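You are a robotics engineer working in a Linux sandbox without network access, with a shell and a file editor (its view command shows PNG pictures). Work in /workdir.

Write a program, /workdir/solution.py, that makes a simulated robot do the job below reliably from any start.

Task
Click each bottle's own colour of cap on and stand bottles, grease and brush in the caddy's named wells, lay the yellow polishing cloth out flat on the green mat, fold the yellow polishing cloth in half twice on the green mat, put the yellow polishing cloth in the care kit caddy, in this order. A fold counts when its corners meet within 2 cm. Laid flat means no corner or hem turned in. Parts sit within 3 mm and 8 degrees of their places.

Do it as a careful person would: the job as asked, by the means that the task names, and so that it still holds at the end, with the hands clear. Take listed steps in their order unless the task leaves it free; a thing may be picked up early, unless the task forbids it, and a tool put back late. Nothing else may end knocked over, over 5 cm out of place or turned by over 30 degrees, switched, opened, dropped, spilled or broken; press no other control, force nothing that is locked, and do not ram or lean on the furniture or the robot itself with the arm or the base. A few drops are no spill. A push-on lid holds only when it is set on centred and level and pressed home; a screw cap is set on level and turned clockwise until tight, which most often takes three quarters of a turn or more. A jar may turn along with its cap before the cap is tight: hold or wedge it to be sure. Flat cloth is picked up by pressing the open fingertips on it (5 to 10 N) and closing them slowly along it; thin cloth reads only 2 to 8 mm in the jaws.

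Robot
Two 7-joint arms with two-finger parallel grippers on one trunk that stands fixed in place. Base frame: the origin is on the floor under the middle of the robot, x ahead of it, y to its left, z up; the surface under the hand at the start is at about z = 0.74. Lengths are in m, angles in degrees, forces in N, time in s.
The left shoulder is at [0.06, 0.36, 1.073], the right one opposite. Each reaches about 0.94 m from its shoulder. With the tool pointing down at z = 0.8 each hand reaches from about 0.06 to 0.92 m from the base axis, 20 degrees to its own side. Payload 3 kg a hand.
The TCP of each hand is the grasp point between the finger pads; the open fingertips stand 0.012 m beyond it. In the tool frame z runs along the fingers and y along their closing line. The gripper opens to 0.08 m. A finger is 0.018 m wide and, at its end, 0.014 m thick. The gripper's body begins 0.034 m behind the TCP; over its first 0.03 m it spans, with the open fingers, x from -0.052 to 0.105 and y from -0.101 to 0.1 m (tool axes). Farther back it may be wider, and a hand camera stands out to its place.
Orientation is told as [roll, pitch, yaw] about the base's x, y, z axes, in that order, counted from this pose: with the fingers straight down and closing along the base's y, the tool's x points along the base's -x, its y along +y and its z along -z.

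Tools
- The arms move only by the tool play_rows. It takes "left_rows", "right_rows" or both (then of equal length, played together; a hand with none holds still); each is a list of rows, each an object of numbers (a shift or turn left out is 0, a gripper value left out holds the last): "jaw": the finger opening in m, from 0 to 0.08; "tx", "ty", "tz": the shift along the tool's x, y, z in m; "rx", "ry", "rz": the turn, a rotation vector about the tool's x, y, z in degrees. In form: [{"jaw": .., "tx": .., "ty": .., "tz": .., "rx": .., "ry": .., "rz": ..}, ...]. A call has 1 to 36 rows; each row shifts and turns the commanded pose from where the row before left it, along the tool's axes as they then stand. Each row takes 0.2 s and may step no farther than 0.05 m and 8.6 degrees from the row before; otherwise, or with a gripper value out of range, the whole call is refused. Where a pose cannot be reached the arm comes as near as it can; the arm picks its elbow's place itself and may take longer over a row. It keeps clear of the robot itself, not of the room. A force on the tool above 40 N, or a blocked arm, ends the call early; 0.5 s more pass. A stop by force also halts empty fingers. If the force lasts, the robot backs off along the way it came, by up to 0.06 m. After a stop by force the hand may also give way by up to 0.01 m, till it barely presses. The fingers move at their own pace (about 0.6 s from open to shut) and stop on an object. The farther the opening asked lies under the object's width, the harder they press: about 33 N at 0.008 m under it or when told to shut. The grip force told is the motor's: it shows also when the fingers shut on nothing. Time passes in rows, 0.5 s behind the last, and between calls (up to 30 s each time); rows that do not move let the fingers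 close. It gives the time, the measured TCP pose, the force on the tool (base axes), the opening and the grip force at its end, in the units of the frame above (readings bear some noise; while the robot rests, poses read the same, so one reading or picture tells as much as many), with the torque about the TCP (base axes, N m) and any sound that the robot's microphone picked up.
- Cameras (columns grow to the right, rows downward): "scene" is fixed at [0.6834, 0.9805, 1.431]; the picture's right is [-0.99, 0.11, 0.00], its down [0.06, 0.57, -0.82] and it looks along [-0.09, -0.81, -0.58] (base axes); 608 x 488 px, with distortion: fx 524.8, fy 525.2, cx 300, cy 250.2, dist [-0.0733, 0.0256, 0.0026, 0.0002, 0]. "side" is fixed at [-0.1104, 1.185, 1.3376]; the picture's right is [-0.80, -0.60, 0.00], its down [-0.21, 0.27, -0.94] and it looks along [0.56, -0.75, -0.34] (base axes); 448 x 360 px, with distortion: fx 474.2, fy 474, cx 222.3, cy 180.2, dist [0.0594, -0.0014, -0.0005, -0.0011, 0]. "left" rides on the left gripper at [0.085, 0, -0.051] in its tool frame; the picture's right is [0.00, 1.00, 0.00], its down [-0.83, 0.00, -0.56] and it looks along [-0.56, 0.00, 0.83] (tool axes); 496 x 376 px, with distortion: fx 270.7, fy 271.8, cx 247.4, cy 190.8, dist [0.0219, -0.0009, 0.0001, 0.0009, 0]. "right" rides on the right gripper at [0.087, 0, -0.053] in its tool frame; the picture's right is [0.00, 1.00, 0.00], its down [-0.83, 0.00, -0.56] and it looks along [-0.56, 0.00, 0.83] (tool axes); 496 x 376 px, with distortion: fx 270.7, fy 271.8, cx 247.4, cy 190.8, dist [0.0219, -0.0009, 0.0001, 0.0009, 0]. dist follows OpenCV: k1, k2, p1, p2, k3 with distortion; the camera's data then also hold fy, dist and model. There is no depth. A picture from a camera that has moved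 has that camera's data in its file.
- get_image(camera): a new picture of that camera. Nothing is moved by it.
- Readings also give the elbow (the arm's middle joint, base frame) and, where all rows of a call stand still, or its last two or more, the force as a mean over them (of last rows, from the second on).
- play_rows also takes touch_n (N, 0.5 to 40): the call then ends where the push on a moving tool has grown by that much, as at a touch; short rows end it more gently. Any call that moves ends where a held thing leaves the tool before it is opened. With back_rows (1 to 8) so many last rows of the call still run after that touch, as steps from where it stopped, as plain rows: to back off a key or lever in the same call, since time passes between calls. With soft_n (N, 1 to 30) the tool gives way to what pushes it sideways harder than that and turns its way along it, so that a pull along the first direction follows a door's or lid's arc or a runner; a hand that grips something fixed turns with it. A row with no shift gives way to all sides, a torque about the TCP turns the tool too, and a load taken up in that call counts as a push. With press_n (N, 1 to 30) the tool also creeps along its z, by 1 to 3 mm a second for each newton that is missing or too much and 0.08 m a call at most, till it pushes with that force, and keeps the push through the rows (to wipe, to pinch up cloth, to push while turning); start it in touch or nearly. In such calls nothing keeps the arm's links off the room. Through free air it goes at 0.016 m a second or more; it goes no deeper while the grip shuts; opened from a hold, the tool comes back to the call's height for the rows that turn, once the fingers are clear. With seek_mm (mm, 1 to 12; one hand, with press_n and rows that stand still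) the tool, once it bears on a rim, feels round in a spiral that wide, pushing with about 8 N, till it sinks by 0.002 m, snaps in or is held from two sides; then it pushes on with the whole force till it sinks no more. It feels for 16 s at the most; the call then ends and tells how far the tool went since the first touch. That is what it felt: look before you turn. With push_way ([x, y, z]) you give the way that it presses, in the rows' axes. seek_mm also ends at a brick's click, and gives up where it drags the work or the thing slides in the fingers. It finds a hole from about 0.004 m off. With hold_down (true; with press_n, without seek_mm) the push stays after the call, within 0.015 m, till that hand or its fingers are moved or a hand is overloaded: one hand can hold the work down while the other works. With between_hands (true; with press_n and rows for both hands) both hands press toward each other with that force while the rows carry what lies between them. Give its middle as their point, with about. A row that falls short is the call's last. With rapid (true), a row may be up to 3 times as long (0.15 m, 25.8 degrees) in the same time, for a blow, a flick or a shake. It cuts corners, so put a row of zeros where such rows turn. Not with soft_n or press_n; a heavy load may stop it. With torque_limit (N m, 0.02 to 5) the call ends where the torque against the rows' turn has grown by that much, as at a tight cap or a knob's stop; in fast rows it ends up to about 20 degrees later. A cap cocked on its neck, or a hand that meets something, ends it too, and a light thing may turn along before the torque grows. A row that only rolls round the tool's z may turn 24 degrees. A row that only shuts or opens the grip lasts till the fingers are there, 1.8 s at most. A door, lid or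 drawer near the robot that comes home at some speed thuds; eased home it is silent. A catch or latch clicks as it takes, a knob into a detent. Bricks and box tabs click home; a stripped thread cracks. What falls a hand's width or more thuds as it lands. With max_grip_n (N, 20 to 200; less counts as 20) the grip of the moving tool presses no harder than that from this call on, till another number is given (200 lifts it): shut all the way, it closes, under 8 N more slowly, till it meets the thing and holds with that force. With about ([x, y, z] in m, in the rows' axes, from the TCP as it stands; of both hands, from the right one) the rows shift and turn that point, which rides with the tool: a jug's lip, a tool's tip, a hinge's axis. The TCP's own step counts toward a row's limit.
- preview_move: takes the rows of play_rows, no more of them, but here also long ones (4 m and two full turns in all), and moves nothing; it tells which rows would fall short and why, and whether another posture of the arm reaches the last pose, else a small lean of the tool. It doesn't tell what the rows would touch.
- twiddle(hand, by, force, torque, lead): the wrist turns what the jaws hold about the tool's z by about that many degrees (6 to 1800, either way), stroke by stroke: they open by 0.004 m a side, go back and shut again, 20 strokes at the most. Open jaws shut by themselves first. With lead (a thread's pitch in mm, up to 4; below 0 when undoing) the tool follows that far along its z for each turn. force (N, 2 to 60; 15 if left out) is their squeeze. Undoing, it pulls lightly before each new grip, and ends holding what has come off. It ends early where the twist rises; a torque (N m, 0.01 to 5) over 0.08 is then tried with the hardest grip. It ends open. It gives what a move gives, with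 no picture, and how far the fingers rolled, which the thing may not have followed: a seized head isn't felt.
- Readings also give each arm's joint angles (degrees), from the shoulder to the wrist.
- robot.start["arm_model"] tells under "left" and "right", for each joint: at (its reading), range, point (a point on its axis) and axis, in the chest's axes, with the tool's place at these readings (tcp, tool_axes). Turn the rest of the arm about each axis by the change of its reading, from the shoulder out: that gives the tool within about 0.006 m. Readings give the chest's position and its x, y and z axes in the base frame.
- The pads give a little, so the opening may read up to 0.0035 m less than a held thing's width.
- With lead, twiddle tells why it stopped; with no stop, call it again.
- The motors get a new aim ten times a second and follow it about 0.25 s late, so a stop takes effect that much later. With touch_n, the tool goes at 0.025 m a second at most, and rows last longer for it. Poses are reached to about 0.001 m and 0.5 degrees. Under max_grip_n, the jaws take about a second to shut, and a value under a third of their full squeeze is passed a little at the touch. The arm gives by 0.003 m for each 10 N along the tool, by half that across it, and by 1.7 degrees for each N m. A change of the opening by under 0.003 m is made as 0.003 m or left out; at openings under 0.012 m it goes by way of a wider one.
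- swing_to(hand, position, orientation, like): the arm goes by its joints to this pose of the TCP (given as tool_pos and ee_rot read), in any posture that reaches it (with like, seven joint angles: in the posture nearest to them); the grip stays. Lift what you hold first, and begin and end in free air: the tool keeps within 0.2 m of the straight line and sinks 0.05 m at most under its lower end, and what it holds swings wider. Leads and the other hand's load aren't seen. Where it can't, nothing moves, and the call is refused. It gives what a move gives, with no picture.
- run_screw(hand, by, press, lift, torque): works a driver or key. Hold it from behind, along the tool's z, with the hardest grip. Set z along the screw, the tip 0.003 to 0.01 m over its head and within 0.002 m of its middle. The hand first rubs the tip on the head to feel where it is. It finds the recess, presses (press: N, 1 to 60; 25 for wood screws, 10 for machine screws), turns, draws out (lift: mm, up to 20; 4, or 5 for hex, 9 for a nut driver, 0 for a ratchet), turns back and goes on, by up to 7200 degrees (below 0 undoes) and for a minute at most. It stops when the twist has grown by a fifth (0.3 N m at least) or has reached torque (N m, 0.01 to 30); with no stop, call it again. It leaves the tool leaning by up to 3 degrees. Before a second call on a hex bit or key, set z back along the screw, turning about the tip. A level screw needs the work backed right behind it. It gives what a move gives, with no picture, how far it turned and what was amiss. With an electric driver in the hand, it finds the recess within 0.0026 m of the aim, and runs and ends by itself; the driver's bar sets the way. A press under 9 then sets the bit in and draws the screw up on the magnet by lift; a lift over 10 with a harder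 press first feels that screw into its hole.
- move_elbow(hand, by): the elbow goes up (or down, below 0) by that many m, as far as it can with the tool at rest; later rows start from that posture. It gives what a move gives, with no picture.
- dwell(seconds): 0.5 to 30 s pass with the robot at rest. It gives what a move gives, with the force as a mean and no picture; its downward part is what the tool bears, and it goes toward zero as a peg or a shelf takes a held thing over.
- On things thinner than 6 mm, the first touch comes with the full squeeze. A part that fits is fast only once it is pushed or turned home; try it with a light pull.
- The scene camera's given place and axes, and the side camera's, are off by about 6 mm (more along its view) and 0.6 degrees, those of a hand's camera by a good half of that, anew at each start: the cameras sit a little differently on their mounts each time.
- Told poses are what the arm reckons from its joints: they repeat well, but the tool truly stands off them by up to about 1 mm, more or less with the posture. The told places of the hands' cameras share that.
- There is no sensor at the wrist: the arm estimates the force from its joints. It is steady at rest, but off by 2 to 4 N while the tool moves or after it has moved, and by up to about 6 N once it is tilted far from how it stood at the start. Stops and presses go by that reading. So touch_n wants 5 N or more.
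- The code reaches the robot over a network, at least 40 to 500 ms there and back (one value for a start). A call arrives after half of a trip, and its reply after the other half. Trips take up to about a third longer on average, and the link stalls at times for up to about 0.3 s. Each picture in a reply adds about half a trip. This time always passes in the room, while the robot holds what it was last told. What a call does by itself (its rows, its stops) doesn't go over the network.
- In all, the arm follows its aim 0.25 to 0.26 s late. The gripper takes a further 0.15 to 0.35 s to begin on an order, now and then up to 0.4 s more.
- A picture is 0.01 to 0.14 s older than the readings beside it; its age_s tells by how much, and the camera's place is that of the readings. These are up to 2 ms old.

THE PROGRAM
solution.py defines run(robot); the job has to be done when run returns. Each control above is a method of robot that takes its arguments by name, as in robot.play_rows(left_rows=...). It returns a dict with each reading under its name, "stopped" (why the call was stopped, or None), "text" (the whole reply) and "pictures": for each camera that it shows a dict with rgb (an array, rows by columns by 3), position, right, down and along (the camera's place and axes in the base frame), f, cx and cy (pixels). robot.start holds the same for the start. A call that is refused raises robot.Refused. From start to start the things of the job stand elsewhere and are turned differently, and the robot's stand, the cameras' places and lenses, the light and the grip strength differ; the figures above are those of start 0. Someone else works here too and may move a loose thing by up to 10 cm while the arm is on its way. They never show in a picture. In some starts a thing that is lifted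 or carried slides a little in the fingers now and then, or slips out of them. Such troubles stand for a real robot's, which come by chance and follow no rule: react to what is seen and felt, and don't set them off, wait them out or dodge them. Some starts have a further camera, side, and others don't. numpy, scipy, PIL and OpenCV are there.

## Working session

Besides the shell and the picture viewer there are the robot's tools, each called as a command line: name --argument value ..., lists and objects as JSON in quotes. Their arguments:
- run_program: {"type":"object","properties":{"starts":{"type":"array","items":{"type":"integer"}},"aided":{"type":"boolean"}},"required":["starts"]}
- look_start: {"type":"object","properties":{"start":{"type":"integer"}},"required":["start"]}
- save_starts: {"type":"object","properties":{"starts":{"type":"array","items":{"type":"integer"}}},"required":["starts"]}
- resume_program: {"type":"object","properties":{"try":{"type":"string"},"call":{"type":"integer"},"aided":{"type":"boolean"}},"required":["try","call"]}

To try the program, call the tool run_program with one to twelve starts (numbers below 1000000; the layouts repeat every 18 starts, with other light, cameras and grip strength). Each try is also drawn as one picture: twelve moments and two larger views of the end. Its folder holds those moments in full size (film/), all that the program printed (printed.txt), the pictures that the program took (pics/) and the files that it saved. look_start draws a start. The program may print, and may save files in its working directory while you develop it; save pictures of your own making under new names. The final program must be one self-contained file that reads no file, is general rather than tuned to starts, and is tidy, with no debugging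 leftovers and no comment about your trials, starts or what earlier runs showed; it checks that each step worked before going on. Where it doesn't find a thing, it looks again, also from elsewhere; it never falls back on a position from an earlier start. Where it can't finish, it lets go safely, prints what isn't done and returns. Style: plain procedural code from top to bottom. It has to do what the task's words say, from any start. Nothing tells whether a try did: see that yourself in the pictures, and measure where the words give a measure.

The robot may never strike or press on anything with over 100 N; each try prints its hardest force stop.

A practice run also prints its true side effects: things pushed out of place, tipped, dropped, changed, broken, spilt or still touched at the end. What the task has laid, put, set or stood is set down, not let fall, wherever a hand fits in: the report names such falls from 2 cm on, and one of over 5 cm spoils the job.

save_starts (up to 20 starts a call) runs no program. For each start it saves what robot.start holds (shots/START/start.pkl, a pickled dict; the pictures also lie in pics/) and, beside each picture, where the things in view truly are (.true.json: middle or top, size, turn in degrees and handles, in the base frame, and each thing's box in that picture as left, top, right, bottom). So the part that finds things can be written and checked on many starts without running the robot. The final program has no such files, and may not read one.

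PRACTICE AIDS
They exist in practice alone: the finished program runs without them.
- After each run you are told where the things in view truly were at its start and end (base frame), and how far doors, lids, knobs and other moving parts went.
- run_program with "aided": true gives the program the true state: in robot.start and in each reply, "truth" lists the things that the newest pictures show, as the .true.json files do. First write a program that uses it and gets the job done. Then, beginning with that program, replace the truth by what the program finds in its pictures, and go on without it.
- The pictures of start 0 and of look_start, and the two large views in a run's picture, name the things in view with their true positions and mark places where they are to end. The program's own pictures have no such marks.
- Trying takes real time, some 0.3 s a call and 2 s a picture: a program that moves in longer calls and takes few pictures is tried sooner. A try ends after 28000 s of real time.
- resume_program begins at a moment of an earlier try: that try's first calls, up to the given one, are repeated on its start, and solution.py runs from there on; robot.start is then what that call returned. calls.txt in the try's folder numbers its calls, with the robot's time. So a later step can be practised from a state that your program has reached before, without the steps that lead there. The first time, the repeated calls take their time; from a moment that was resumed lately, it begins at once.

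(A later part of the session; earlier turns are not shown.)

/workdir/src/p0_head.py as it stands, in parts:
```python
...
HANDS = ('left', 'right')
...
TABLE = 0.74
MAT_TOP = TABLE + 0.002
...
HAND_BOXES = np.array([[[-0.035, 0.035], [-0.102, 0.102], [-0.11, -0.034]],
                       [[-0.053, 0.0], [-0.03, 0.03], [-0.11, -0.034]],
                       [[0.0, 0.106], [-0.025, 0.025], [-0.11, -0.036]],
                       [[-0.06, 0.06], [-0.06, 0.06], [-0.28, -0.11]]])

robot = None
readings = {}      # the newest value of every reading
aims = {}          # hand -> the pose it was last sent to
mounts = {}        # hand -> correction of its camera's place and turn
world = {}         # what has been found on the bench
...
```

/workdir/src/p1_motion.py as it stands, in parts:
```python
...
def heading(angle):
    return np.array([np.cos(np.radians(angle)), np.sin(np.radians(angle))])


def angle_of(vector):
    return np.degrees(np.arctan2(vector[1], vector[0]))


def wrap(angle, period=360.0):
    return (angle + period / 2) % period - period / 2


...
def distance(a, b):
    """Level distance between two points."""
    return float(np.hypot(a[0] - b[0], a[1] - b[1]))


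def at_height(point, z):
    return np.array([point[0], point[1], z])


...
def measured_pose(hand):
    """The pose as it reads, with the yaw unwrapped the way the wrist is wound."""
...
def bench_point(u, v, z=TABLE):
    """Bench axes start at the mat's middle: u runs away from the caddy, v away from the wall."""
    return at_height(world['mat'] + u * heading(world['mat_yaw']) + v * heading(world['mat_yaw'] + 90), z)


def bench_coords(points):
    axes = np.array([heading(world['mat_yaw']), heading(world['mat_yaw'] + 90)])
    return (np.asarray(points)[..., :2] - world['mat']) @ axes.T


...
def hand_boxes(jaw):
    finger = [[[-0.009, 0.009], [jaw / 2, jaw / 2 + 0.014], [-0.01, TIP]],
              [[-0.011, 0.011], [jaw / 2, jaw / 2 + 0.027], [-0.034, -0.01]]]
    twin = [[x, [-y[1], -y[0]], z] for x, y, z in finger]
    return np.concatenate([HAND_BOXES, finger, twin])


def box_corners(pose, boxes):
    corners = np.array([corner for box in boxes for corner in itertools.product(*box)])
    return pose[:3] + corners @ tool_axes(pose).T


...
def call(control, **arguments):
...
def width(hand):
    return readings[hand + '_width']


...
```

View /workdir/v/a.png

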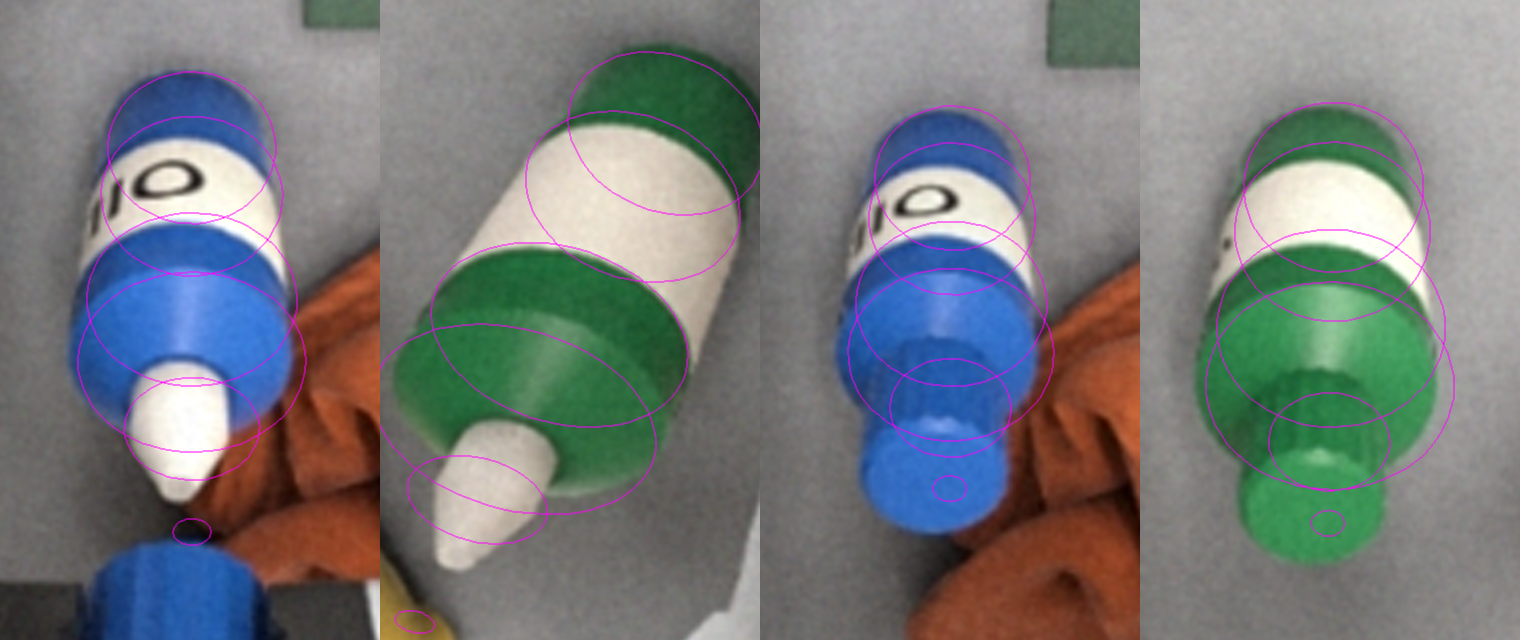

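```bash
cd /workdir; cat > src/p2_vision.py <<'E'


# ---------------------------------------------------------------- pictures

def prepared(picture, camera):
    """A picture with its camera's pose as arrays, its colour maps, and the pixels that no finger hides."""
    view = {'camera': camera, 'rgb': picture['rgb'].astype(np.float32),
            'told': (np.array(picture['position']), np.array([picture[name] for name in ('right', 'down', 'along')])),
            'lens': np.array([[picture['f'], 0, picture['cx']], [0, picture.get('fy', picture['f']), picture['cy']], [0, 0, 1]]),
            'dist': np.array(picture.get('dist', np.zeros(5)), float)}
    view = mounted(view, mounts.get(camera, np.zeros(6)))
    view.update(colour_maps(view['rgb']), free=np.ones(view['rgb'].shape[:2], np.float32))
    if camera in HANDS:
        pose = measured_pose(camera)
        for box in hand_boxes(width(camera))[len(HAND_BOXES):]:
            hull = cv2.convexHull(project(view, box_corners(pose, [box + [-0.003, 0.003]])).astype(np.int32))
            cv2.fillConvexPoly(view['free'], hull, 0.0)
    return view


def mounted(view, mount):
    """The view with its camera shifted (mm) and turned (degrees) in its own axes."""
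    point, axes = view['told']
    turn = Rotation.from_rotvec(mount[3:], degrees=True).as_matrix()
    return {**view, 'at': point + mount[:3] @ axes / 1000, 'axes': turn.T @ axes}


def look(camera):
    return prepared(call('get_image', camera=camera)['pictures'][camera], camera)


def ramp(value, low, high):
    return np.clip((value - low) / (high - low), 0, 1).astype(np.float32)


def colour_maps(rgb):
    """For each colour of the job, how surely each pixel has it (0 to 1)."""
    r, g, b = cv2.GaussianBlur(rgb, (0, 0), 0.7).transpose(2, 0, 1)
    top, low = np.maximum(np.maximum(r, g), b) + 10, np.minimum(np.minimum(r, g), b)
    redness = (r - g) / np.maximum(r - b, 1)
    warm = ramp((r - b) / top, 0.25, 0.45)
    return {'blue': ramp((b - np.maximum(r, 0.9 * g)) / top, 0.15, 0.35),
            'green': ramp((g - r) / top, 0.28, 0.42) * ramp((g - b) / top, 0.1, 0.2),
            'mat': ramp((g - (r + b) / 2) / top, 0.07, 0.13) * ramp((g - r) / top, 0.0, 0.06) * ramp((g - b) / top, 0.0, 0.06),
            'yellow': warm * ramp(redness, 0.46, 0.41) * ramp((g - b) / top, 0.22, 0.32),
            'wood': warm * ramp(redness, 0.36, 0.41) * ramp(redness, 0.64, 0.58),
            'orange': warm * ramp(redness, 0.58, 0.64),
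            'red': ramp((r - np.maximum(g, b)) / top, 0.04, 0.14) * ramp(redness, 0.62, 0.78),
            'grey': ramp((top - 10 - low) / top, 0.3, 0.2), 'light': np.log(low + 10)}


def project(view, points):
    local = (np.asarray(points, float) - view['at']) @ view['axes'].T
    x, y = np.moveaxis(local[..., :2] / np.maximum(local[..., 2:], 1e-3), -1, 0)
    k1, k2, p1, p2, k3 = view['dist']
    r2 = np.minimum(x * x + y * y, 4.0)
    gain = 1 + k1 * r2 + k2 * r2 ** 2 + k3 * r2 ** 3
    bent = np.stack([x * gain + 2 * p1 * x * y + p2 * (r2 + 2 * x * x), y * gain + p1 * (r2 + 2 * y * y) + 2 * p2 * x * y], -1)
    return np.clip(bent * np.diag(view['lens'])[:2] + view['lens'][:2, 2], -2000, 2000)


def on_level(view, pixels, z):
    """Where the rays through some pixels meet the level z."""
    flat = cv2.undistortPoints(np.asarray(pixels, float).reshape(-1, 1, 2), view['lens'], view['dist']).reshape(-1, 2)
    rays = np.column_stack([flat, np.ones(len(flat))]) @ view['axes']
    return view['at'][:2] + rays[:, :2] * (np.reshape(z, (-1, 1)) - view['at'][2]) / np.minimum(rays[:, 2:], -1e-3)


def make_grid(middle, yaw, half_length, half_width, cell):
    """Level points in rows and columns; the columns advance along the yaw."""
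    along, across = (np.arange(-round(half / cell), round(half / cell) + 1) * cell for half in (half_length, half_width))
    return middle[:2] + along[None, :, None] * heading(yaw) + across[:, None, None] * heading(yaw + 90)


def grid_points(grid, cells):
    return grid[0, 0] + np.asarray(cells, float) @ np.array([grid[0, 1] - grid[0, 0], grid[1, 0] - grid[0, 0]])


def grid_cells(grid, points):
    return (points - grid[0, 0]) @ np.linalg.inv(np.array([grid[0, 1] - grid[0, 0], grid[1, 0] - grid[0, 0]]))


def from_above(view, grid, z, *names):
    """The named maps of a view as they would look from straight above, if all lay on the level z."""
    pixels = project(view, np.dstack([grid, np.full(grid.shape[:2], z)])).astype(np.float32)
    return [cv2.remap(view[name], pixels, None, cv2.INTER_LINEAR) for name in names]


def disc(radius):
    return cv2.getStructuringElement(cv2.MORPH_ELLIPSE, (2 * radius + 1, 2 * radius + 1))


def blobs(mask, least=1):
    """The connected patches of a mask, largest first, each as its cells (column, row)."""
    count, labels, stats, _ = cv2.connectedComponentsWithStats(mask.astype(np.uint8))
    order = [k for k in 1 + np.argsort(-stats[1:count, cv2.CC_STAT_AREA]) if stats[k, cv2.CC_STAT_AREA] >= least]
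    return [np.argwhere(labels == k)[:, ::-1] for k in order[:40]]


def rectangle(points):
    """Middle, yaw of the long side, length and breadth of the least rectangle round some points."""
    middle, (a, b), yaw = cv2.minAreaRect((points * 1000).astype(np.float32))
    return np.array(middle) / 1000, yaw if a >= b else yaw + 90, max(a, b) / 1000, min(a, b) / 1000


# ---------------------------------------------------------------- finding the mat, the wall and the caddy

def find_mat(views):
    """The mat's middle and the yaw of its long side, pointing away from the robot; None if it isn't seen."""
    grid = make_grid(np.array([0.65, 0.0]), 0, 0.6, 1.0, 0.004)
    best = None
    for view in views:
        green = cv2.morphologyEx((from_above(view, grid, MAT_TOP, 'mat')[0] > 0.5).astype(np.uint8), cv2.MORPH_OPEN, disc(7))
        for cells in blobs(green, 3000)[:1]:
            middle, yaw, length, breadth = rectangle(grid_points(grid, cells))
            error = abs(length - MAT_SIZE[0]) + abs(breadth - MAT_SIZE[1]) + (0 if view['camera'] in HANDS else 0.015)
            yaw = angle_of(middle) + wrap(yaw - angle_of(middle), 180)
            if error < 0.12 and (best is None or error < best[0]):
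                best = error, middle + (MAT_SIZE[0] - length) / 2 * heading(yaw), yaw
    return best and best[1:]


def find_wall(views):
    """The v of the bench's back edge: the first long step in brightness behind the mat."""
    grid = make_grid(bench_point(-0.1, -0.55), world['mat_yaw'], 0.4, 0.2, 0.004)
    edges = []
    for view in views:
        light, free, grey = from_above(view, grid, TABLE, 'light', 'free', 'grey')
        clear = cv2.erode((free * grey > 0.5).astype(np.uint8), disc(3)) > 0
        steps = np.where(clear, cv2.Sobel(cv2.GaussianBlur(light, (0, 0), 1.5), -1, 0, 1) / 8, np.nan)
        profile = np.array([abs(np.nanmedian(row)) if np.isfinite(row).sum() > 30 else 0.0 for row in steps])
        strong = np.flatnonzero(profile > max(0.012, 0.5 * profile.max()))
        if len(strong):
            edges.append(bench_coords(grid[strong[-1], 0])[1] - 0.005)
    return float(np.median(edges)) if edges else None


def find_words(view, middle, reach):
    """White words on a dark ground near a point: for each its pixel, its place and its length."""
    grid = make_grid(middle, 0, reach, reach, 0.0006)
    light, free, grey = from_above(view, grid, CADDY_TOP, 'light', 'free', 'grey')
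    ground = cv2.morphologyEx(cv2.GaussianBlur(light, (0, 0), 1.0), cv2.MORPH_OPEN, disc(12))
    shine = np.clip(np.exp(light - ground) - 1.2, 0, None) * (grey > 0.3)
    letters = (shine > np.maximum(0.3, 0.3 * cv2.dilate(shine, disc(8)))).astype(np.uint8)
    inside = cv2.erode((free > 0.5).astype(np.uint8), disc(4))
    words = []
    for cells in blobs(cv2.morphologyEx(letters, cv2.MORPH_CLOSE, disc(4)), 300):
        place, yaw, length, breadth = rectangle(grid_points(grid, cells))
        if 0.018 < length < 0.07 and 0.005 < breadth < 0.018 and inside[cells[:, 1], cells[:, 0]].all():
            place = grid_points(grid, cells.mean(axis=0))
            words.append({'pixel': project(view, at_height(place, CADDY_TOP)), 'yaw': yaw, 'length': length, 'breadth': breadth})
    return words


def caddy_points(caddy, local):
    """Points of the caddy (u along its row of wells, v toward its tray) in the base frame."""
    return caddy[:2] + np.asarray(local)[..., :2] @ np.array([heading(caddy[2]), heading(caddy[2] + 90)])


def find_caddy(view, near, reach=0.25):
    """The caddy's x, y and yaw from its labels, with the pairs (label, pixel) behind them; or None."""
    words = find_words(view, near, reach)
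    pairs = [(k, word, on_level(view, word['pixel'], label[2])[0]) for word in words for k, label in enumerate(LABELS)
             if abs(word['length'] - label[3]) < 0.005 and abs(word['breadth'] - label[4]) < 0.0035]
    best = None
    for (k1, word1, at1), (k2, word2, at2) in itertools.combinations(pairs, 2):
        if k1 == k2 or abs(distance(at1, at2) - distance(LABELS[k1], LABELS[k2])) > 0.004:
            continue
        yaw = angle_of(at2 - at1) - angle_of(LABELS[k2] - LABELS[k1])
        caddy = np.array([*(at1 - caddy_points([0, 0, yaw], LABELS[k1])), yaw])
        agree = [(k, word, at) for k, word, at in pairs
                 if distance(at, caddy_points(caddy, LABELS[k])) < 0.005 and abs(wrap(word['yaw'] - yaw, 180)) < 12]
        score = len(agree) - 50 * sum(abs(word['length'] - LABELS[k, 3]) for k, word, _ in agree)
        if 'caddy' in world:
            score += 0.8 * (abs(wrap(yaw - world['caddy'][2])) < 40)
        if score > 2.4 and (best is None or score > best[0]):
            best = score, caddy, agree
    if best is None:
        return None
    _, caddy, agree = best
    labels, places = LABELS[[k for k, _, _ in agree]], np.array([at for _, _, at in agree])
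    caddy = least_squares(lambda guess: 1000 * (caddy_points(guess, labels) - places).ravel(), caddy, loss='soft_l1').x
    return caddy, [(k, word['pixel']) for k, word, _ in agree]


def fit_mount(sightings, caddy):
    """How a hand's camera sits on its mount, from several views of the labels; also the mean miss in mm."""
    def misses(unknown):
        found = [1000 * (on_level(mounted(view, unknown[:6]), [pixel for _, pixel in seen], LABELS[[k for k, _ in seen], 2])
                         - caddy_points(unknown[6:] * [0.001, 0.001, 1], LABELS[[k for k, _ in seen]])).ravel()
                 for view, seen in sightings]
        return np.concatenate(found + [0.3 * unknown[:6] / [3, 3, 3, 0.35, 0.35, 0.35]])
    fit = least_squares(misses, np.concatenate([np.zeros(6), caddy * [1000, 1000, 1]]), loss='soft_l1', f_scale=0.4)
    return fit.x[:6], np.abs(fit.fun[:-6]).mean()


# ---------------------------------------------------------------- finding the parts

def outline(name, section, yaw):
    """Points round a stretch of a part, given as pairs of height and radius, about the middle of its foot."""
    if name == 'brush':
        flat = np.array([[a, b] for a in (-0.03, 0.03) for b in (-0.01, 0.01)]) @ np.array([heading(yaw), heading(yaw + 90)])
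        return np.array([[*point, z] for z, _ in section for point in flat])
    return np.array([[*(radius * heading(angle)), z] for z, radius in section for angle in range(0, 360, 15)])


def stencil(view, grid, level, name, foot, yaw):
    """Weights that add up to 1 where the part's colour should show and to -1 on a band round the part."""
    canvas = np.zeros(grid.shape[:2], np.uint8)
    for coloured, section in sections(name):
        rays = foot + outline(name, section, yaw) - view['at']
        cells = grid_cells(grid, view['at'][:2] + rays[:, :2] * (level - view['at'][2]) / rays[:, 2:])
        cv2.fillConvexPoly(canvas, cv2.convexHull(np.round(cells * 16).astype(np.int32)), 2 if coloured else 1, shift=4)
    band = (cv2.dilate(canvas, disc(round(0.004 / distance(grid[0, 0], grid[0, 1])))) > 0) & (canvas == 0)
    return ((canvas == 2) / max((canvas == 2).sum(), 1) - band / max(band.sum(), 1)).astype(np.float32)


def sections(name):
    """A part's stretches from the foot up, each with whether it bears the part's colour."""
    part = PARTS[name]
    if world['capped'].get(name):
        return part['sections'] + [(True, [(part['seat'], CAP_RADIUS), (part['seat'] + CAP_HEIGHT, CAP_RADIUS)])]
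    return part['sections']


def part_height(name):
    return sections(name)[-1][1][-1][0]


def fit_part(view, name, foot, yaw=0.0, reach=0.008, cell=0.0005):
    """Slides a part's stencil over a view. Gives how well it fits at best (0 to 1), the foot and the yaw."""
    level = foot[2] + 0.8 * part_height(name)
    slant = distance(foot, view['at']) / max(view['at'][2] - foot[2] - part_height(name), 0.03)
    half = 0.045 + part_height(name) * min(slant, 1.5)
    yaws = yaw + np.arange(-6.0, 6.1, 1.0) if name == 'brush' else [0.0]
    for _ in range(2):
        grid = make_grid(foot, 0, half + reach, half + reach, cell)
        colour, free, grey = from_above(view, grid, level, PARTS[name]['colour'], 'free', 'grey')
        if name == 'grease':
            colour = ramp(cv2.morphologyEx(colour, cv2.MORPH_CLOSE, disc(round(0.003 / cell))) * grey - np.median(colour[free > 0.5]),
                          -0.1, 0.45) if free.max() > 0.5 else free
        margin = round(reach / cell)
        inner = grid[margin:-margin, margin:-margin]
        scores = np.array([cv2.matchTemplate(colour * free, stencil(view, inner, level, name, foot, turn), cv2.TM_CCORR)
                           for turn in yaws])
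        near_best = np.clip(scores - scores.max() + 0.01, 0, None)
        turn, row, column = (np.average(index, weights=near_best) for index in np.indices(scores.shape))
        foot, yaw = foot + [(column - margin) * cell, (row - margin) * cell, 0], float(np.interp(turn, range(len(yaws)), yaws))
        reach, yaws = 4 * cell, yaw + np.arange(-2.0, 2.1, 0.5) if name == 'brush' else [0.0]
    return float(scores.max()), foot, yaw


def find_part(view, name, near=None, radius=0.15):
    """The best fit of a part in a view, within a radius of a point if one is given; None if it isn't there."""
    colour = 'red' if name == 'grease' else PARTS[name]['colour']
    mask = (view[colour] * view['free'] > 0.5).astype(np.uint8)
    mask = cv2.dilate(mask, disc(3)) if name == 'grease' else cv2.morphologyEx(mask, cv2.MORPH_OPEN, disc(1))
    fits = []
    for pixels in blobs(mask, 25):
        top = PARTS[name].get('seat', part_height(name))
        middle, yaw, length, _ = rectangle(on_level(view, pixels, TABLE + (top if name == 'grease' else 0.8 * top)))
        if length < 0.13 and on_bench(middle) and (near is None or distance(middle, near) < radius):
            fit = fit_part(view, name, at_height(middle, floor_at(middle)), yaw, 0.02, 0.001)
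            if fit[0] > 0.4:
                fits.append(fit_part(view, name, at_height(fit[1], floor_at(fit[1])), fit[2], 0.003))
    best = max(fits, key=lambda fit: fit[0], default=None)
    return best if best and best[0] > 0.55 else None


def on_bench(point):
    u, v = bench_coords(point)
    return -0.7 < u < 0.25 and world['wall'] < v < MAT_SIZE[1] / 2 + 0.05


def caddy_coords(points):
    caddy = world['caddy']
    return (np.asarray(points)[..., :2] - caddy[:2]) @ np.array([heading(caddy[2]), heading(caddy[2] + 90)]).T


def floor_at(point):
    """The height of what a part would stand on at a point."""
    if 'caddy' in world and (np.abs(caddy_coords(point)) < CADDY_SIZE / 2).all():
        return CADDY_FLOOR
    return MAT_TOP if (np.abs(bench_coords(point)) < MAT_SIZE / 2).all() else TABLE
E
python3 - <<'E'
s=open('/workdir/src/p0_head.py').read()
s=s.replace('''robot = None
''','''# The things of the job. A label is its u, v and z on the caddy, its length and its breadth.
MAT_SIZE = np.array([0.44, 0.325])
CADDY_SIZE, CADDY_TOP, CADDY_FLOOR = np.array([0.18, 0.268]), TABLE + 0.022, TABLE + 0.004
LABELS = np.array([[0.0693, -0.0527, CADDY_TOP, 0.0245, 0.0105], [0.0253, -0.0529, CADDY_TOP, 0.038, 0.009],
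                   [-0.0219, -0.0528, CADDY_TOP, 0.0375, 0.007], [-0.0665, -0.0528, CADDY_TOP, 0.037, 0.0085],
                   [-0.0004, 0.0455, CADDY_FLOOR, 0.0525, 0.012]])
WELLS = {'brush': (-0.0673, -0.095), 'grease': (-0.0219, -0.095), 'wash': (0.0251, -0.095), 'oil': (0.068, -0.095)}
TRAY = (0.0, 0.044)
CAP_RADIUS, CAP_HEIGHT = 0.0095, 0.02
CAP_SECTIONS = [(True, [(0.0, CAP_RADIUS), (CAP_HEIGHT, CAP_RADIUS)])]
PARTS = {
    'oil': {'colour': 'blue', 'seat': 0.072, 'sections': [
        (True, [(0.0, 0.0145), (0.023, 0.0145)]), (False, [(0.023, 0.0145), (0.048, 0.0145)]),
        (True, [(0.048, 0.0145), (0.06, 0.0145), (0.069, 0.007)]), (False, [(0.069, 0.006), (0.078, 0.006), (0.088, 0.002)])]},
    'wash': {'colour': 'green', 'seat': 0.082, 'sections': [
        (True, [(0.0, 0.0175), (0.026, 0.0175)]), (False, [(0.026, 0.0175), (0.056, 0.0175)]),
        (True, [(0.056, 0.0175), (0.069, 0.0175), (0.079, 0.007)]), (False, [(0.079, 0.006), (0.088, 0.006), (0.098, 0.002)])]},
    'oil cap': {'colour': 'blue', 'sections': CAP_SECTIONS},
    'wash cap': {'colour': 'green', 'sections': CAP_SECTIONS},
    'brush': {'colour': 'wood', 'sections': [(False, [(0.0, 0.01), (0.02, 0.01)]), (True, [(0.02, 0.01), (0.036, 0.01)])]},
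    'grease': {'colour': 'light', 'sections': [(False, [(0.0, 0.02), (0.038, 0.02)]), (True, [(0.038, 0.02)])]}}

robot = None
''')
open('/workdir/src/p0_head.py','w').write(s)
E
cat > off.py <<'E'
import pickle,json,glob,numpy as np,cv2,time,os
def load(*parts):
    src=''.join(open(f'/workdir/src/{p}.py').read() for p in parts); g={}; exec(compile(src,'sol','exec'),g); return g
def all_parts(): return [os.path.basename(f)[:-3] for f in sorted(glob.glob('/workdir/src/p[0-9]_*.py'))]
def start_truth(s):
    T={}
    for f in glob.glob(f'/workdir/shots/{s}/pics/*.true.json'):
        d=json.load(open(f)); d=d['things'] if 'things' in d else list(d.values())[0]
        for t in d: T[(t['name'],tuple(t.get('centre',t.get('top'))))]=t
    return list(T.values())
E
cat > t5.py <<'E'
from off import *
import sys
globals().update(G:=load('p0_head','p1_motion','p2_vision'))
for s in sorted(int(x) for x in os.listdir('shots')):
    st=pickle.load(open(f'shots/{s}/start.pkl','rb')); readings.update(st); world.clear()
    t0=time.time()
    V=[prepared(p,c) for c,p in st['pictures'].items()]
    m=find_mat(V); T=[t for t in start_truth(s) if t['name']=='green mat'][0]
    if m is None: print(s,'no mat'); continue
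    world['mat'],world['mat_yaw']=m
    w=[find_wall([v]) for v in V]
    print(s,np.round(bench_coords(np.array(T['top']))*1000),round(m[1]-T['yaw']+90,1),[(v['camera'],x and round(x,3)) for v,x in zip(V,w)],round(time.time()-t0,1))
E
python3 t5.py
```

```text
0 [-0. -4.] 0.0 [('scene', -0.467), ('right', -0.511), ('left', -0.487), ('side', -0.511)] 0.1
1 [-3. -2.] 0.0 [('scene', -0.523), ('right', -0.503), ('left', -0.491), ('side', -0.523)] 0.1
2 [-0.  4.] 0.0 [('scene', -0.519), ('right', -0.487), ('left', None), ('side', -0.499)] 0.1
3 [-3.  2.] 0.0 [('scene', -0.487), ('right', -0.503), ('left', None), ('side', -0.523)] 0.1
4 [-3.  2.] 0.0 [('scene', -0.523), ('right', -0.515), ('left', None), ('side', -0.507)] 0.1
5 [-0.  4.] 0.0 [('scene', -0.523), ('right', -0.503), ('left', None), ('side', -0.491)] 0.1
6 [-0.  1.] 0.0 [('scene', -0.515), ('right', -0.519), ('left', -0.499), ('side', -0.511)] 0.1
7 [-2. -1.] 0.0 [('scene', -0.491), ('right', -0.519), ('left', None), ('side', -0.519)] 0.1
8 [ 3. -2.] 0.0 [('scene', -0.511), ('right', -0.507), ('left', -0.499), ('side', -0.503)] 0.1
9 [-0.  5.] 0.0 [('scene', -0.511), ('right', -0.507), ('left', -0.503), ('side', -0.527)] 0.1
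10 [-0.  1.] 0.0 [('scene', -0.511), ('right', -0.503), ('left', -0.487), ('side', -0.547)] 0.1
11 [-3.  6.] 0.0 [('scene', -0.499), ('right', -0.499), ('left', None), ('side', -0.515)] 0.1
12 [-0. -4.] 0.0 [('scene', -0.515), ('right', -0.495), ('left', -0.499), ('side', -0.515)] 0.1
13 [-0. -2.] 0.0 [('scene', -0.523), ('right', -0.515), ('left', None), ('side', -0.507)] 0.1
14 [-3. -1.] 0.0 [('scene', -0.511), ('right', -0.503), ('left', -0.487), ('side', -0.555)] 0.1
15 [-6. -1.] 0.5 [('scene', -0.515), ('right', -0.519), ('left', -0.495), ('side', -0.515)] 0.1
16 [-0. -1.] 0.0 [('scene', -0.507), ('right', -0.519), ('left', -0.495), ('side', -0.547)] 0.1
17 [-3.  4.] 0.0 [('scene', -0.523), ('right', -0.491), ('left', None), ('side', -0.551)] 0.1
```

save_starts --starts '[18,19,20,21,22,23,24,25,26,27,28,29,30,31,32,33,34,35]'

```text
shots/18: start.pkl, pics/000_scene.true.json, pics/000_right.true.json, pics/000_left.true.json, pics/000_side.true.json
shots/19: start.pkl, pics/000_scene.true.json, pics/000_right.true.json, pics/000_left.true.json, pics/000_side.true.json
shots/20: start.pkl, pics/000_scene.true.json, pics/000_right.true.json, pics/000_left.true.json, pics/000_side.true.json
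shots/21: start.pkl, pics/000_scene.true.json, pics/000_right.true.json, pics/000_left.true.json, pics/000_side.true.json
shots/22: start.pkl, pics/000_scene.true.json, pics/000_right.true.json, pics/000_left.true.json, pics/000_side.true.json
shots/23: start.pkl, pics/000_scene.true.json, pics/000_right.true.json, pics/000_left.true.json, pics/000_side.true.json
shots/24: start.pkl, pics/000_scene.true.json, pics/000_right.true.json, pics/000_left.true.json, pics/000_side.true.json
shots/25: start.pkl, pics/000_scene.true.json, pics/000_right.true.json, pics/000_left.true.json, pics/000_side.true.json
shots/26: start.pkl, pics/000_scene.true.json, pics/000_right.true.json, pics/000_left.true.json, pics/000_side.true.json
shots/27: start.pkl, pics/000_scene.true.json, pics/000_right.true.json, pics/000_left.true.json, pics/000_side.true.json
shots/28: start.pkl, pics/000_scene.true.json, pics/000_right.true.json, pics/000_left.true.json, pics/000_side.true.json
shots/29: start.pkl, pics/000_scene.true.json, pics/000_right.true.json, pics/000_left.true.json, pics/000_side.true.json
shots/30: start.pkl, pics/000_scene.true.json, pics/000_right.true.json, pics/000_left.true.json, pics/000_side.true.json
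shots/31: start.pkl, pics/000_scene.true.json, pics/000_right.true.json, pics/000_left.true.json, pics/000_side.true.json
shots/32: start.pkl, pics/000_scene.true.json, pics/000_right.true.json, pics/000_left.true.json, pics/000_side.true.json
shots/33: start.pkl, pics/000_scene.true.json, pics/000_right.true.json, pics/000_left.true.json, pics/000_side.true.json
shots/34: start.pkl, pics/000_scene.true.json, pics/000_right.true.json, pics/000_left.true.json, pics/000_side.true.json
shots/35: start.pkl, pics/000_scene.true.json, pics/000_right.true.json, pics/000_left.true.json, pics/000_side.true.json
```

```bash
cd /workdir; python3 t5.py | tail -18 | cut -c1-130; cat > t6.py <<'E'
from off import *
import sys
globals().update(G:=load('p0_head','p1_motion','p2_vision'))
L=[l for l in pickle.load(open('runs/004_start8/log.pkl','rb')) if l['cam'] in('left','right')]
for hand in HANDS:
    S=[]
    for l in L:
        if l['cam']!=hand: continue
        readings.update(l['S']); t0=time.time(); v=prepared(l['pic'],hand)
        c=find_caddy(v,np.array([0.443,0.054])); S.append((v,c[1]))
        print(hand,np.round(c[0],4),[k for k,_ in c[1]],round(time.time()-t0,2),[(round(w['length']*1000,1),round(w['breadth']*1000,1)) for w in find_words(v,np.array([0.443,0.054]),0.25)])
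    m,e=fit_mount(S,c[0]); print(np.round(m,2),e)
    for v,seen in S:
        v=mounted(v,m); ks=[k for k,_ in seen]
        c=find_caddy(v,np.array([0.443,0.054]))[0]; world['caddy']=c
        print(np.round(c,4),np.round(1000*(caddy_coords(on_level(v,[p for _,p in seen],LABELS[ks,2]))-LABELS[ks,:2]),1)[np.argsort(ks)].tolist())
E
python3 t6.py
```

```text
18 [-0. -1.] 0.0 [('scene', -0.515), ('right', -0.515), ('left', None), ('side', -0.511)] 0.1
19 [ 3. -4.] 0.0 [('scene', -0.471), ('right', -0.499), ('left', None), ('side', -0.535)] 0.1
20 [2. 5.] -0.6 [('scene', -0.523), ('right', -0.371), ('left', -0.495), ('side', -0.503)] 0.1
21 [-0. -1.] 0.0 [('scene', -0.511), ('right', -0.523), ('left', -0.507), ('side', -0.519)] 0.1
22 [-3. -2.] 0.0 [('scene', -0.527), ('right', -0.507), ('left', -0.499), ('side', -0.523)] 0.1
23 [  6. -11.] 0.0 [('scene', -0.523), ('right', -0.531), ('left', -0.491), ('side', -0.551)] 0.1
24 [-0. -4.] 0.0 [('scene', -0.459), ('right', -0.503), ('left', -0.499), ('side', -0.539)] 0.1
25 [-2.  1.] 0.0 [('scene', -0.515), ('right', -0.523), ('left', None), ('side', -0.511)] 0.1
26 [-0. -5.] 0.0 [('scene', -0.535), ('right', -0.527), ('left', -0.491), ('side', -0.503)] 0.1
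27 [ 3. -6.] 0.0 [('scene', -0.535), ('right', -0.499), ('left', None), ('side', -0.523)] 0.1
28 [17. 12.] 0.0 [('scene', -0.531), ('right', -0.479), ('left', None), ('side', -0.523)] 0.1
29 [-0.  1.] 0.0 [('scene', -0.511), ('right', -0.523), ('left', -0.495), ('side', -0.483)] 0.1
30 [-3.  2.] 0.0 [('scene', -0.463), ('right', -0.503), ('left', -0.491), ('side', -0.519)] 0.1
31 [-4.  2.] 0.0 [('scene', -0.483), ('right', -0.527), ('left', None), ('side', -0.515)] 0.1
32 [-0. -2.] 0.0 [('scene', -0.507), ('right', -0.499), ('left', -0.511), ('side', -0.563)] 0.1
33 [-6.  1.] 0.0 [('scene', -0.495), ('right', -0.519), ('left', -0.487), ('side', -0.527)] 0.1
34 [6. 1.] 0.0 [('scene', -0.499), ('right', -0.499), ('left', -0.499), ('side', -0.483)] 0.1
35 [-0. -2.] 0.0 [('scene', -0.519), ('right', -0.499), ('left', None), ('side', -0.555)] 0.1
left [ 0.4388  0.0546 45.3586] [4, 1, 3, 2, 0] 0.14 [(53.0, 11.0), (37.8, 9.8), (37.8, 8.9), (37.4, 7.6), (23.5, 10.7), (18.4, 8.8)]
left [ 0.4411  0.0488 45.2987] [4, 1, 3, 2, 0] 0.12 [(50.9, 10.6), (37.3, 8.9), (37.3, 8.5), (37.3, 7.2), (23.9, 11.1)]
left [ 0.4387  0.0543 45.3491] [4, 1, 3, 2, 0] 0.12 [(50.5, 10.6), (37.8, 9.3), (37.3, 8.1), (37.3, 7.2), (32.0, 9.4), (24.2, 11.0), (26.2, 10.2)]
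left [ 0.4453  0.0581 44.9614] [4, 1, 3, 2, 0] 0.13 [(51.8, 11.0), (37.8, 9.8), (37.8, 8.9), (37.8, 7.2), (23.8, 11.0)]
left [ 0.4486  0.0533 45.2811] [4, 1, 3, 2, 0] 0.12 [(50.9, 11.0), (37.3, 9.3), (45.7, 11.3), (37.3, 8.5), (37.3, 6.8), (23.3, 9.8)]
[ 2.4   3.92  2.89 -0.11 -0.16 -0.15] 0.26869698263674463
[ 0.4434  0.0528 45.4691] [[0.5, -0.3], [-0.0, -0.1], [0.4, 0.2], [-0.1, 0.5], [-0.5, -0.4]]
[ 0.4434  0.0531 45.4175] [[0.7, -0.3], [-0.2, -0.2], [-0.1, 0.1], [0.0, 0.4], [-0.4, -0.3]]
[ 0.4436  0.0527 45.4186] [[0.2, -0.3], [-0.3, -0.1], [0.3, 0.2], [0.1, 0.4], [-0.8, -0.4]]
[ 0.4438  0.0531 45.1221] [[0.1, 0.0], [-0.4, 0.1], [0.1, 0.0], [0.0, 0.1], [0.1, -0.2]]
[ 0.4433  0.0529 45.3674] [[0.6, -0.3], [-0.0, -0.1], [0.4, 0.1], [0.4, 0.3], [-0.4, -0.1]]
right [ 0.4453  0.0511 45.4083] [4, 1, 3, 2, 0] 0.12 [(52.6, 11.5), (37.3, 10.2), (36.9, 8.5), (37.3, 7.6), (23.8, 10.6)]
right [ 0.4474  0.0556 45.0689] [4, 1, 3, 2, 0] 0.12 [(50.9, 11.5), (36.9, 8.9), (36.5, 8.1), (37.3, 7.2), (23.3, 10.6)]
right [ 0.4456  0.0512 45.3743] [4, 1, 3, 2, 0] 0.12 [(50.1, 10.6), (36.9, 9.3), (36.5, 7.6), (36.9, 6.8), (24.2, 10.6), (32.1, 10.4), (36.5, 10.5), (25.0, 9.4)]
right [ 0.4411  0.0523 45.3641] [4, 1, 3, 2, 0] 0.12 [(50.9, 10.6), (36.9, 9.8), (36.5, 8.1), (36.9, 6.8), (23.8, 10.6), (24.6, 7.9)]
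right [ 0.4412  0.0564 45.2677] [4, 1, 3, 2, 0] 0.12 [(50.1, 11.0), (36.9, 9.3), (36.9, 8.5), (37.3, 7.2), (23.3, 10.2), (23.0, 7.4), (25.0, 5.6)]
[ 3.39  0.57 -0.14 -0.1  -0.03  0.15] 0.2278721288162259
[ 0.4438  0.0543 45.1817] [[0.5, -0.0], [-0.2, -0.1], [-0.1, 0.1], [0.3, 0.1], [-0.4, -0.1]]
[ 0.4442  0.0546 44.958 ] [[0.4, 0.2], [-0.6, 0.0], [-0.1, -0.0], [-0.1, -0.1], [0.4, -0.0]]
[ 0.4439  0.0543 45.2633] [[0.6, -0.3], [-0.2, -0.1], [0.1, 0.1], [-0.3, 0.3], [-0.4, -0.2]]
[ 0.4441  0.0542 45.2503] [[0.3, -0.2], [-0.3, 0.0], [0.2, 0.2], [-0.0, 0.3], [-0.3, -0.4]]
[ 0.4436  0.0541 45.387 ] [[0.3, -0.3], [-0.1, -0.1], [0.5, 0.2], [0.1, 0.4], [0.6, -0.4]]
```

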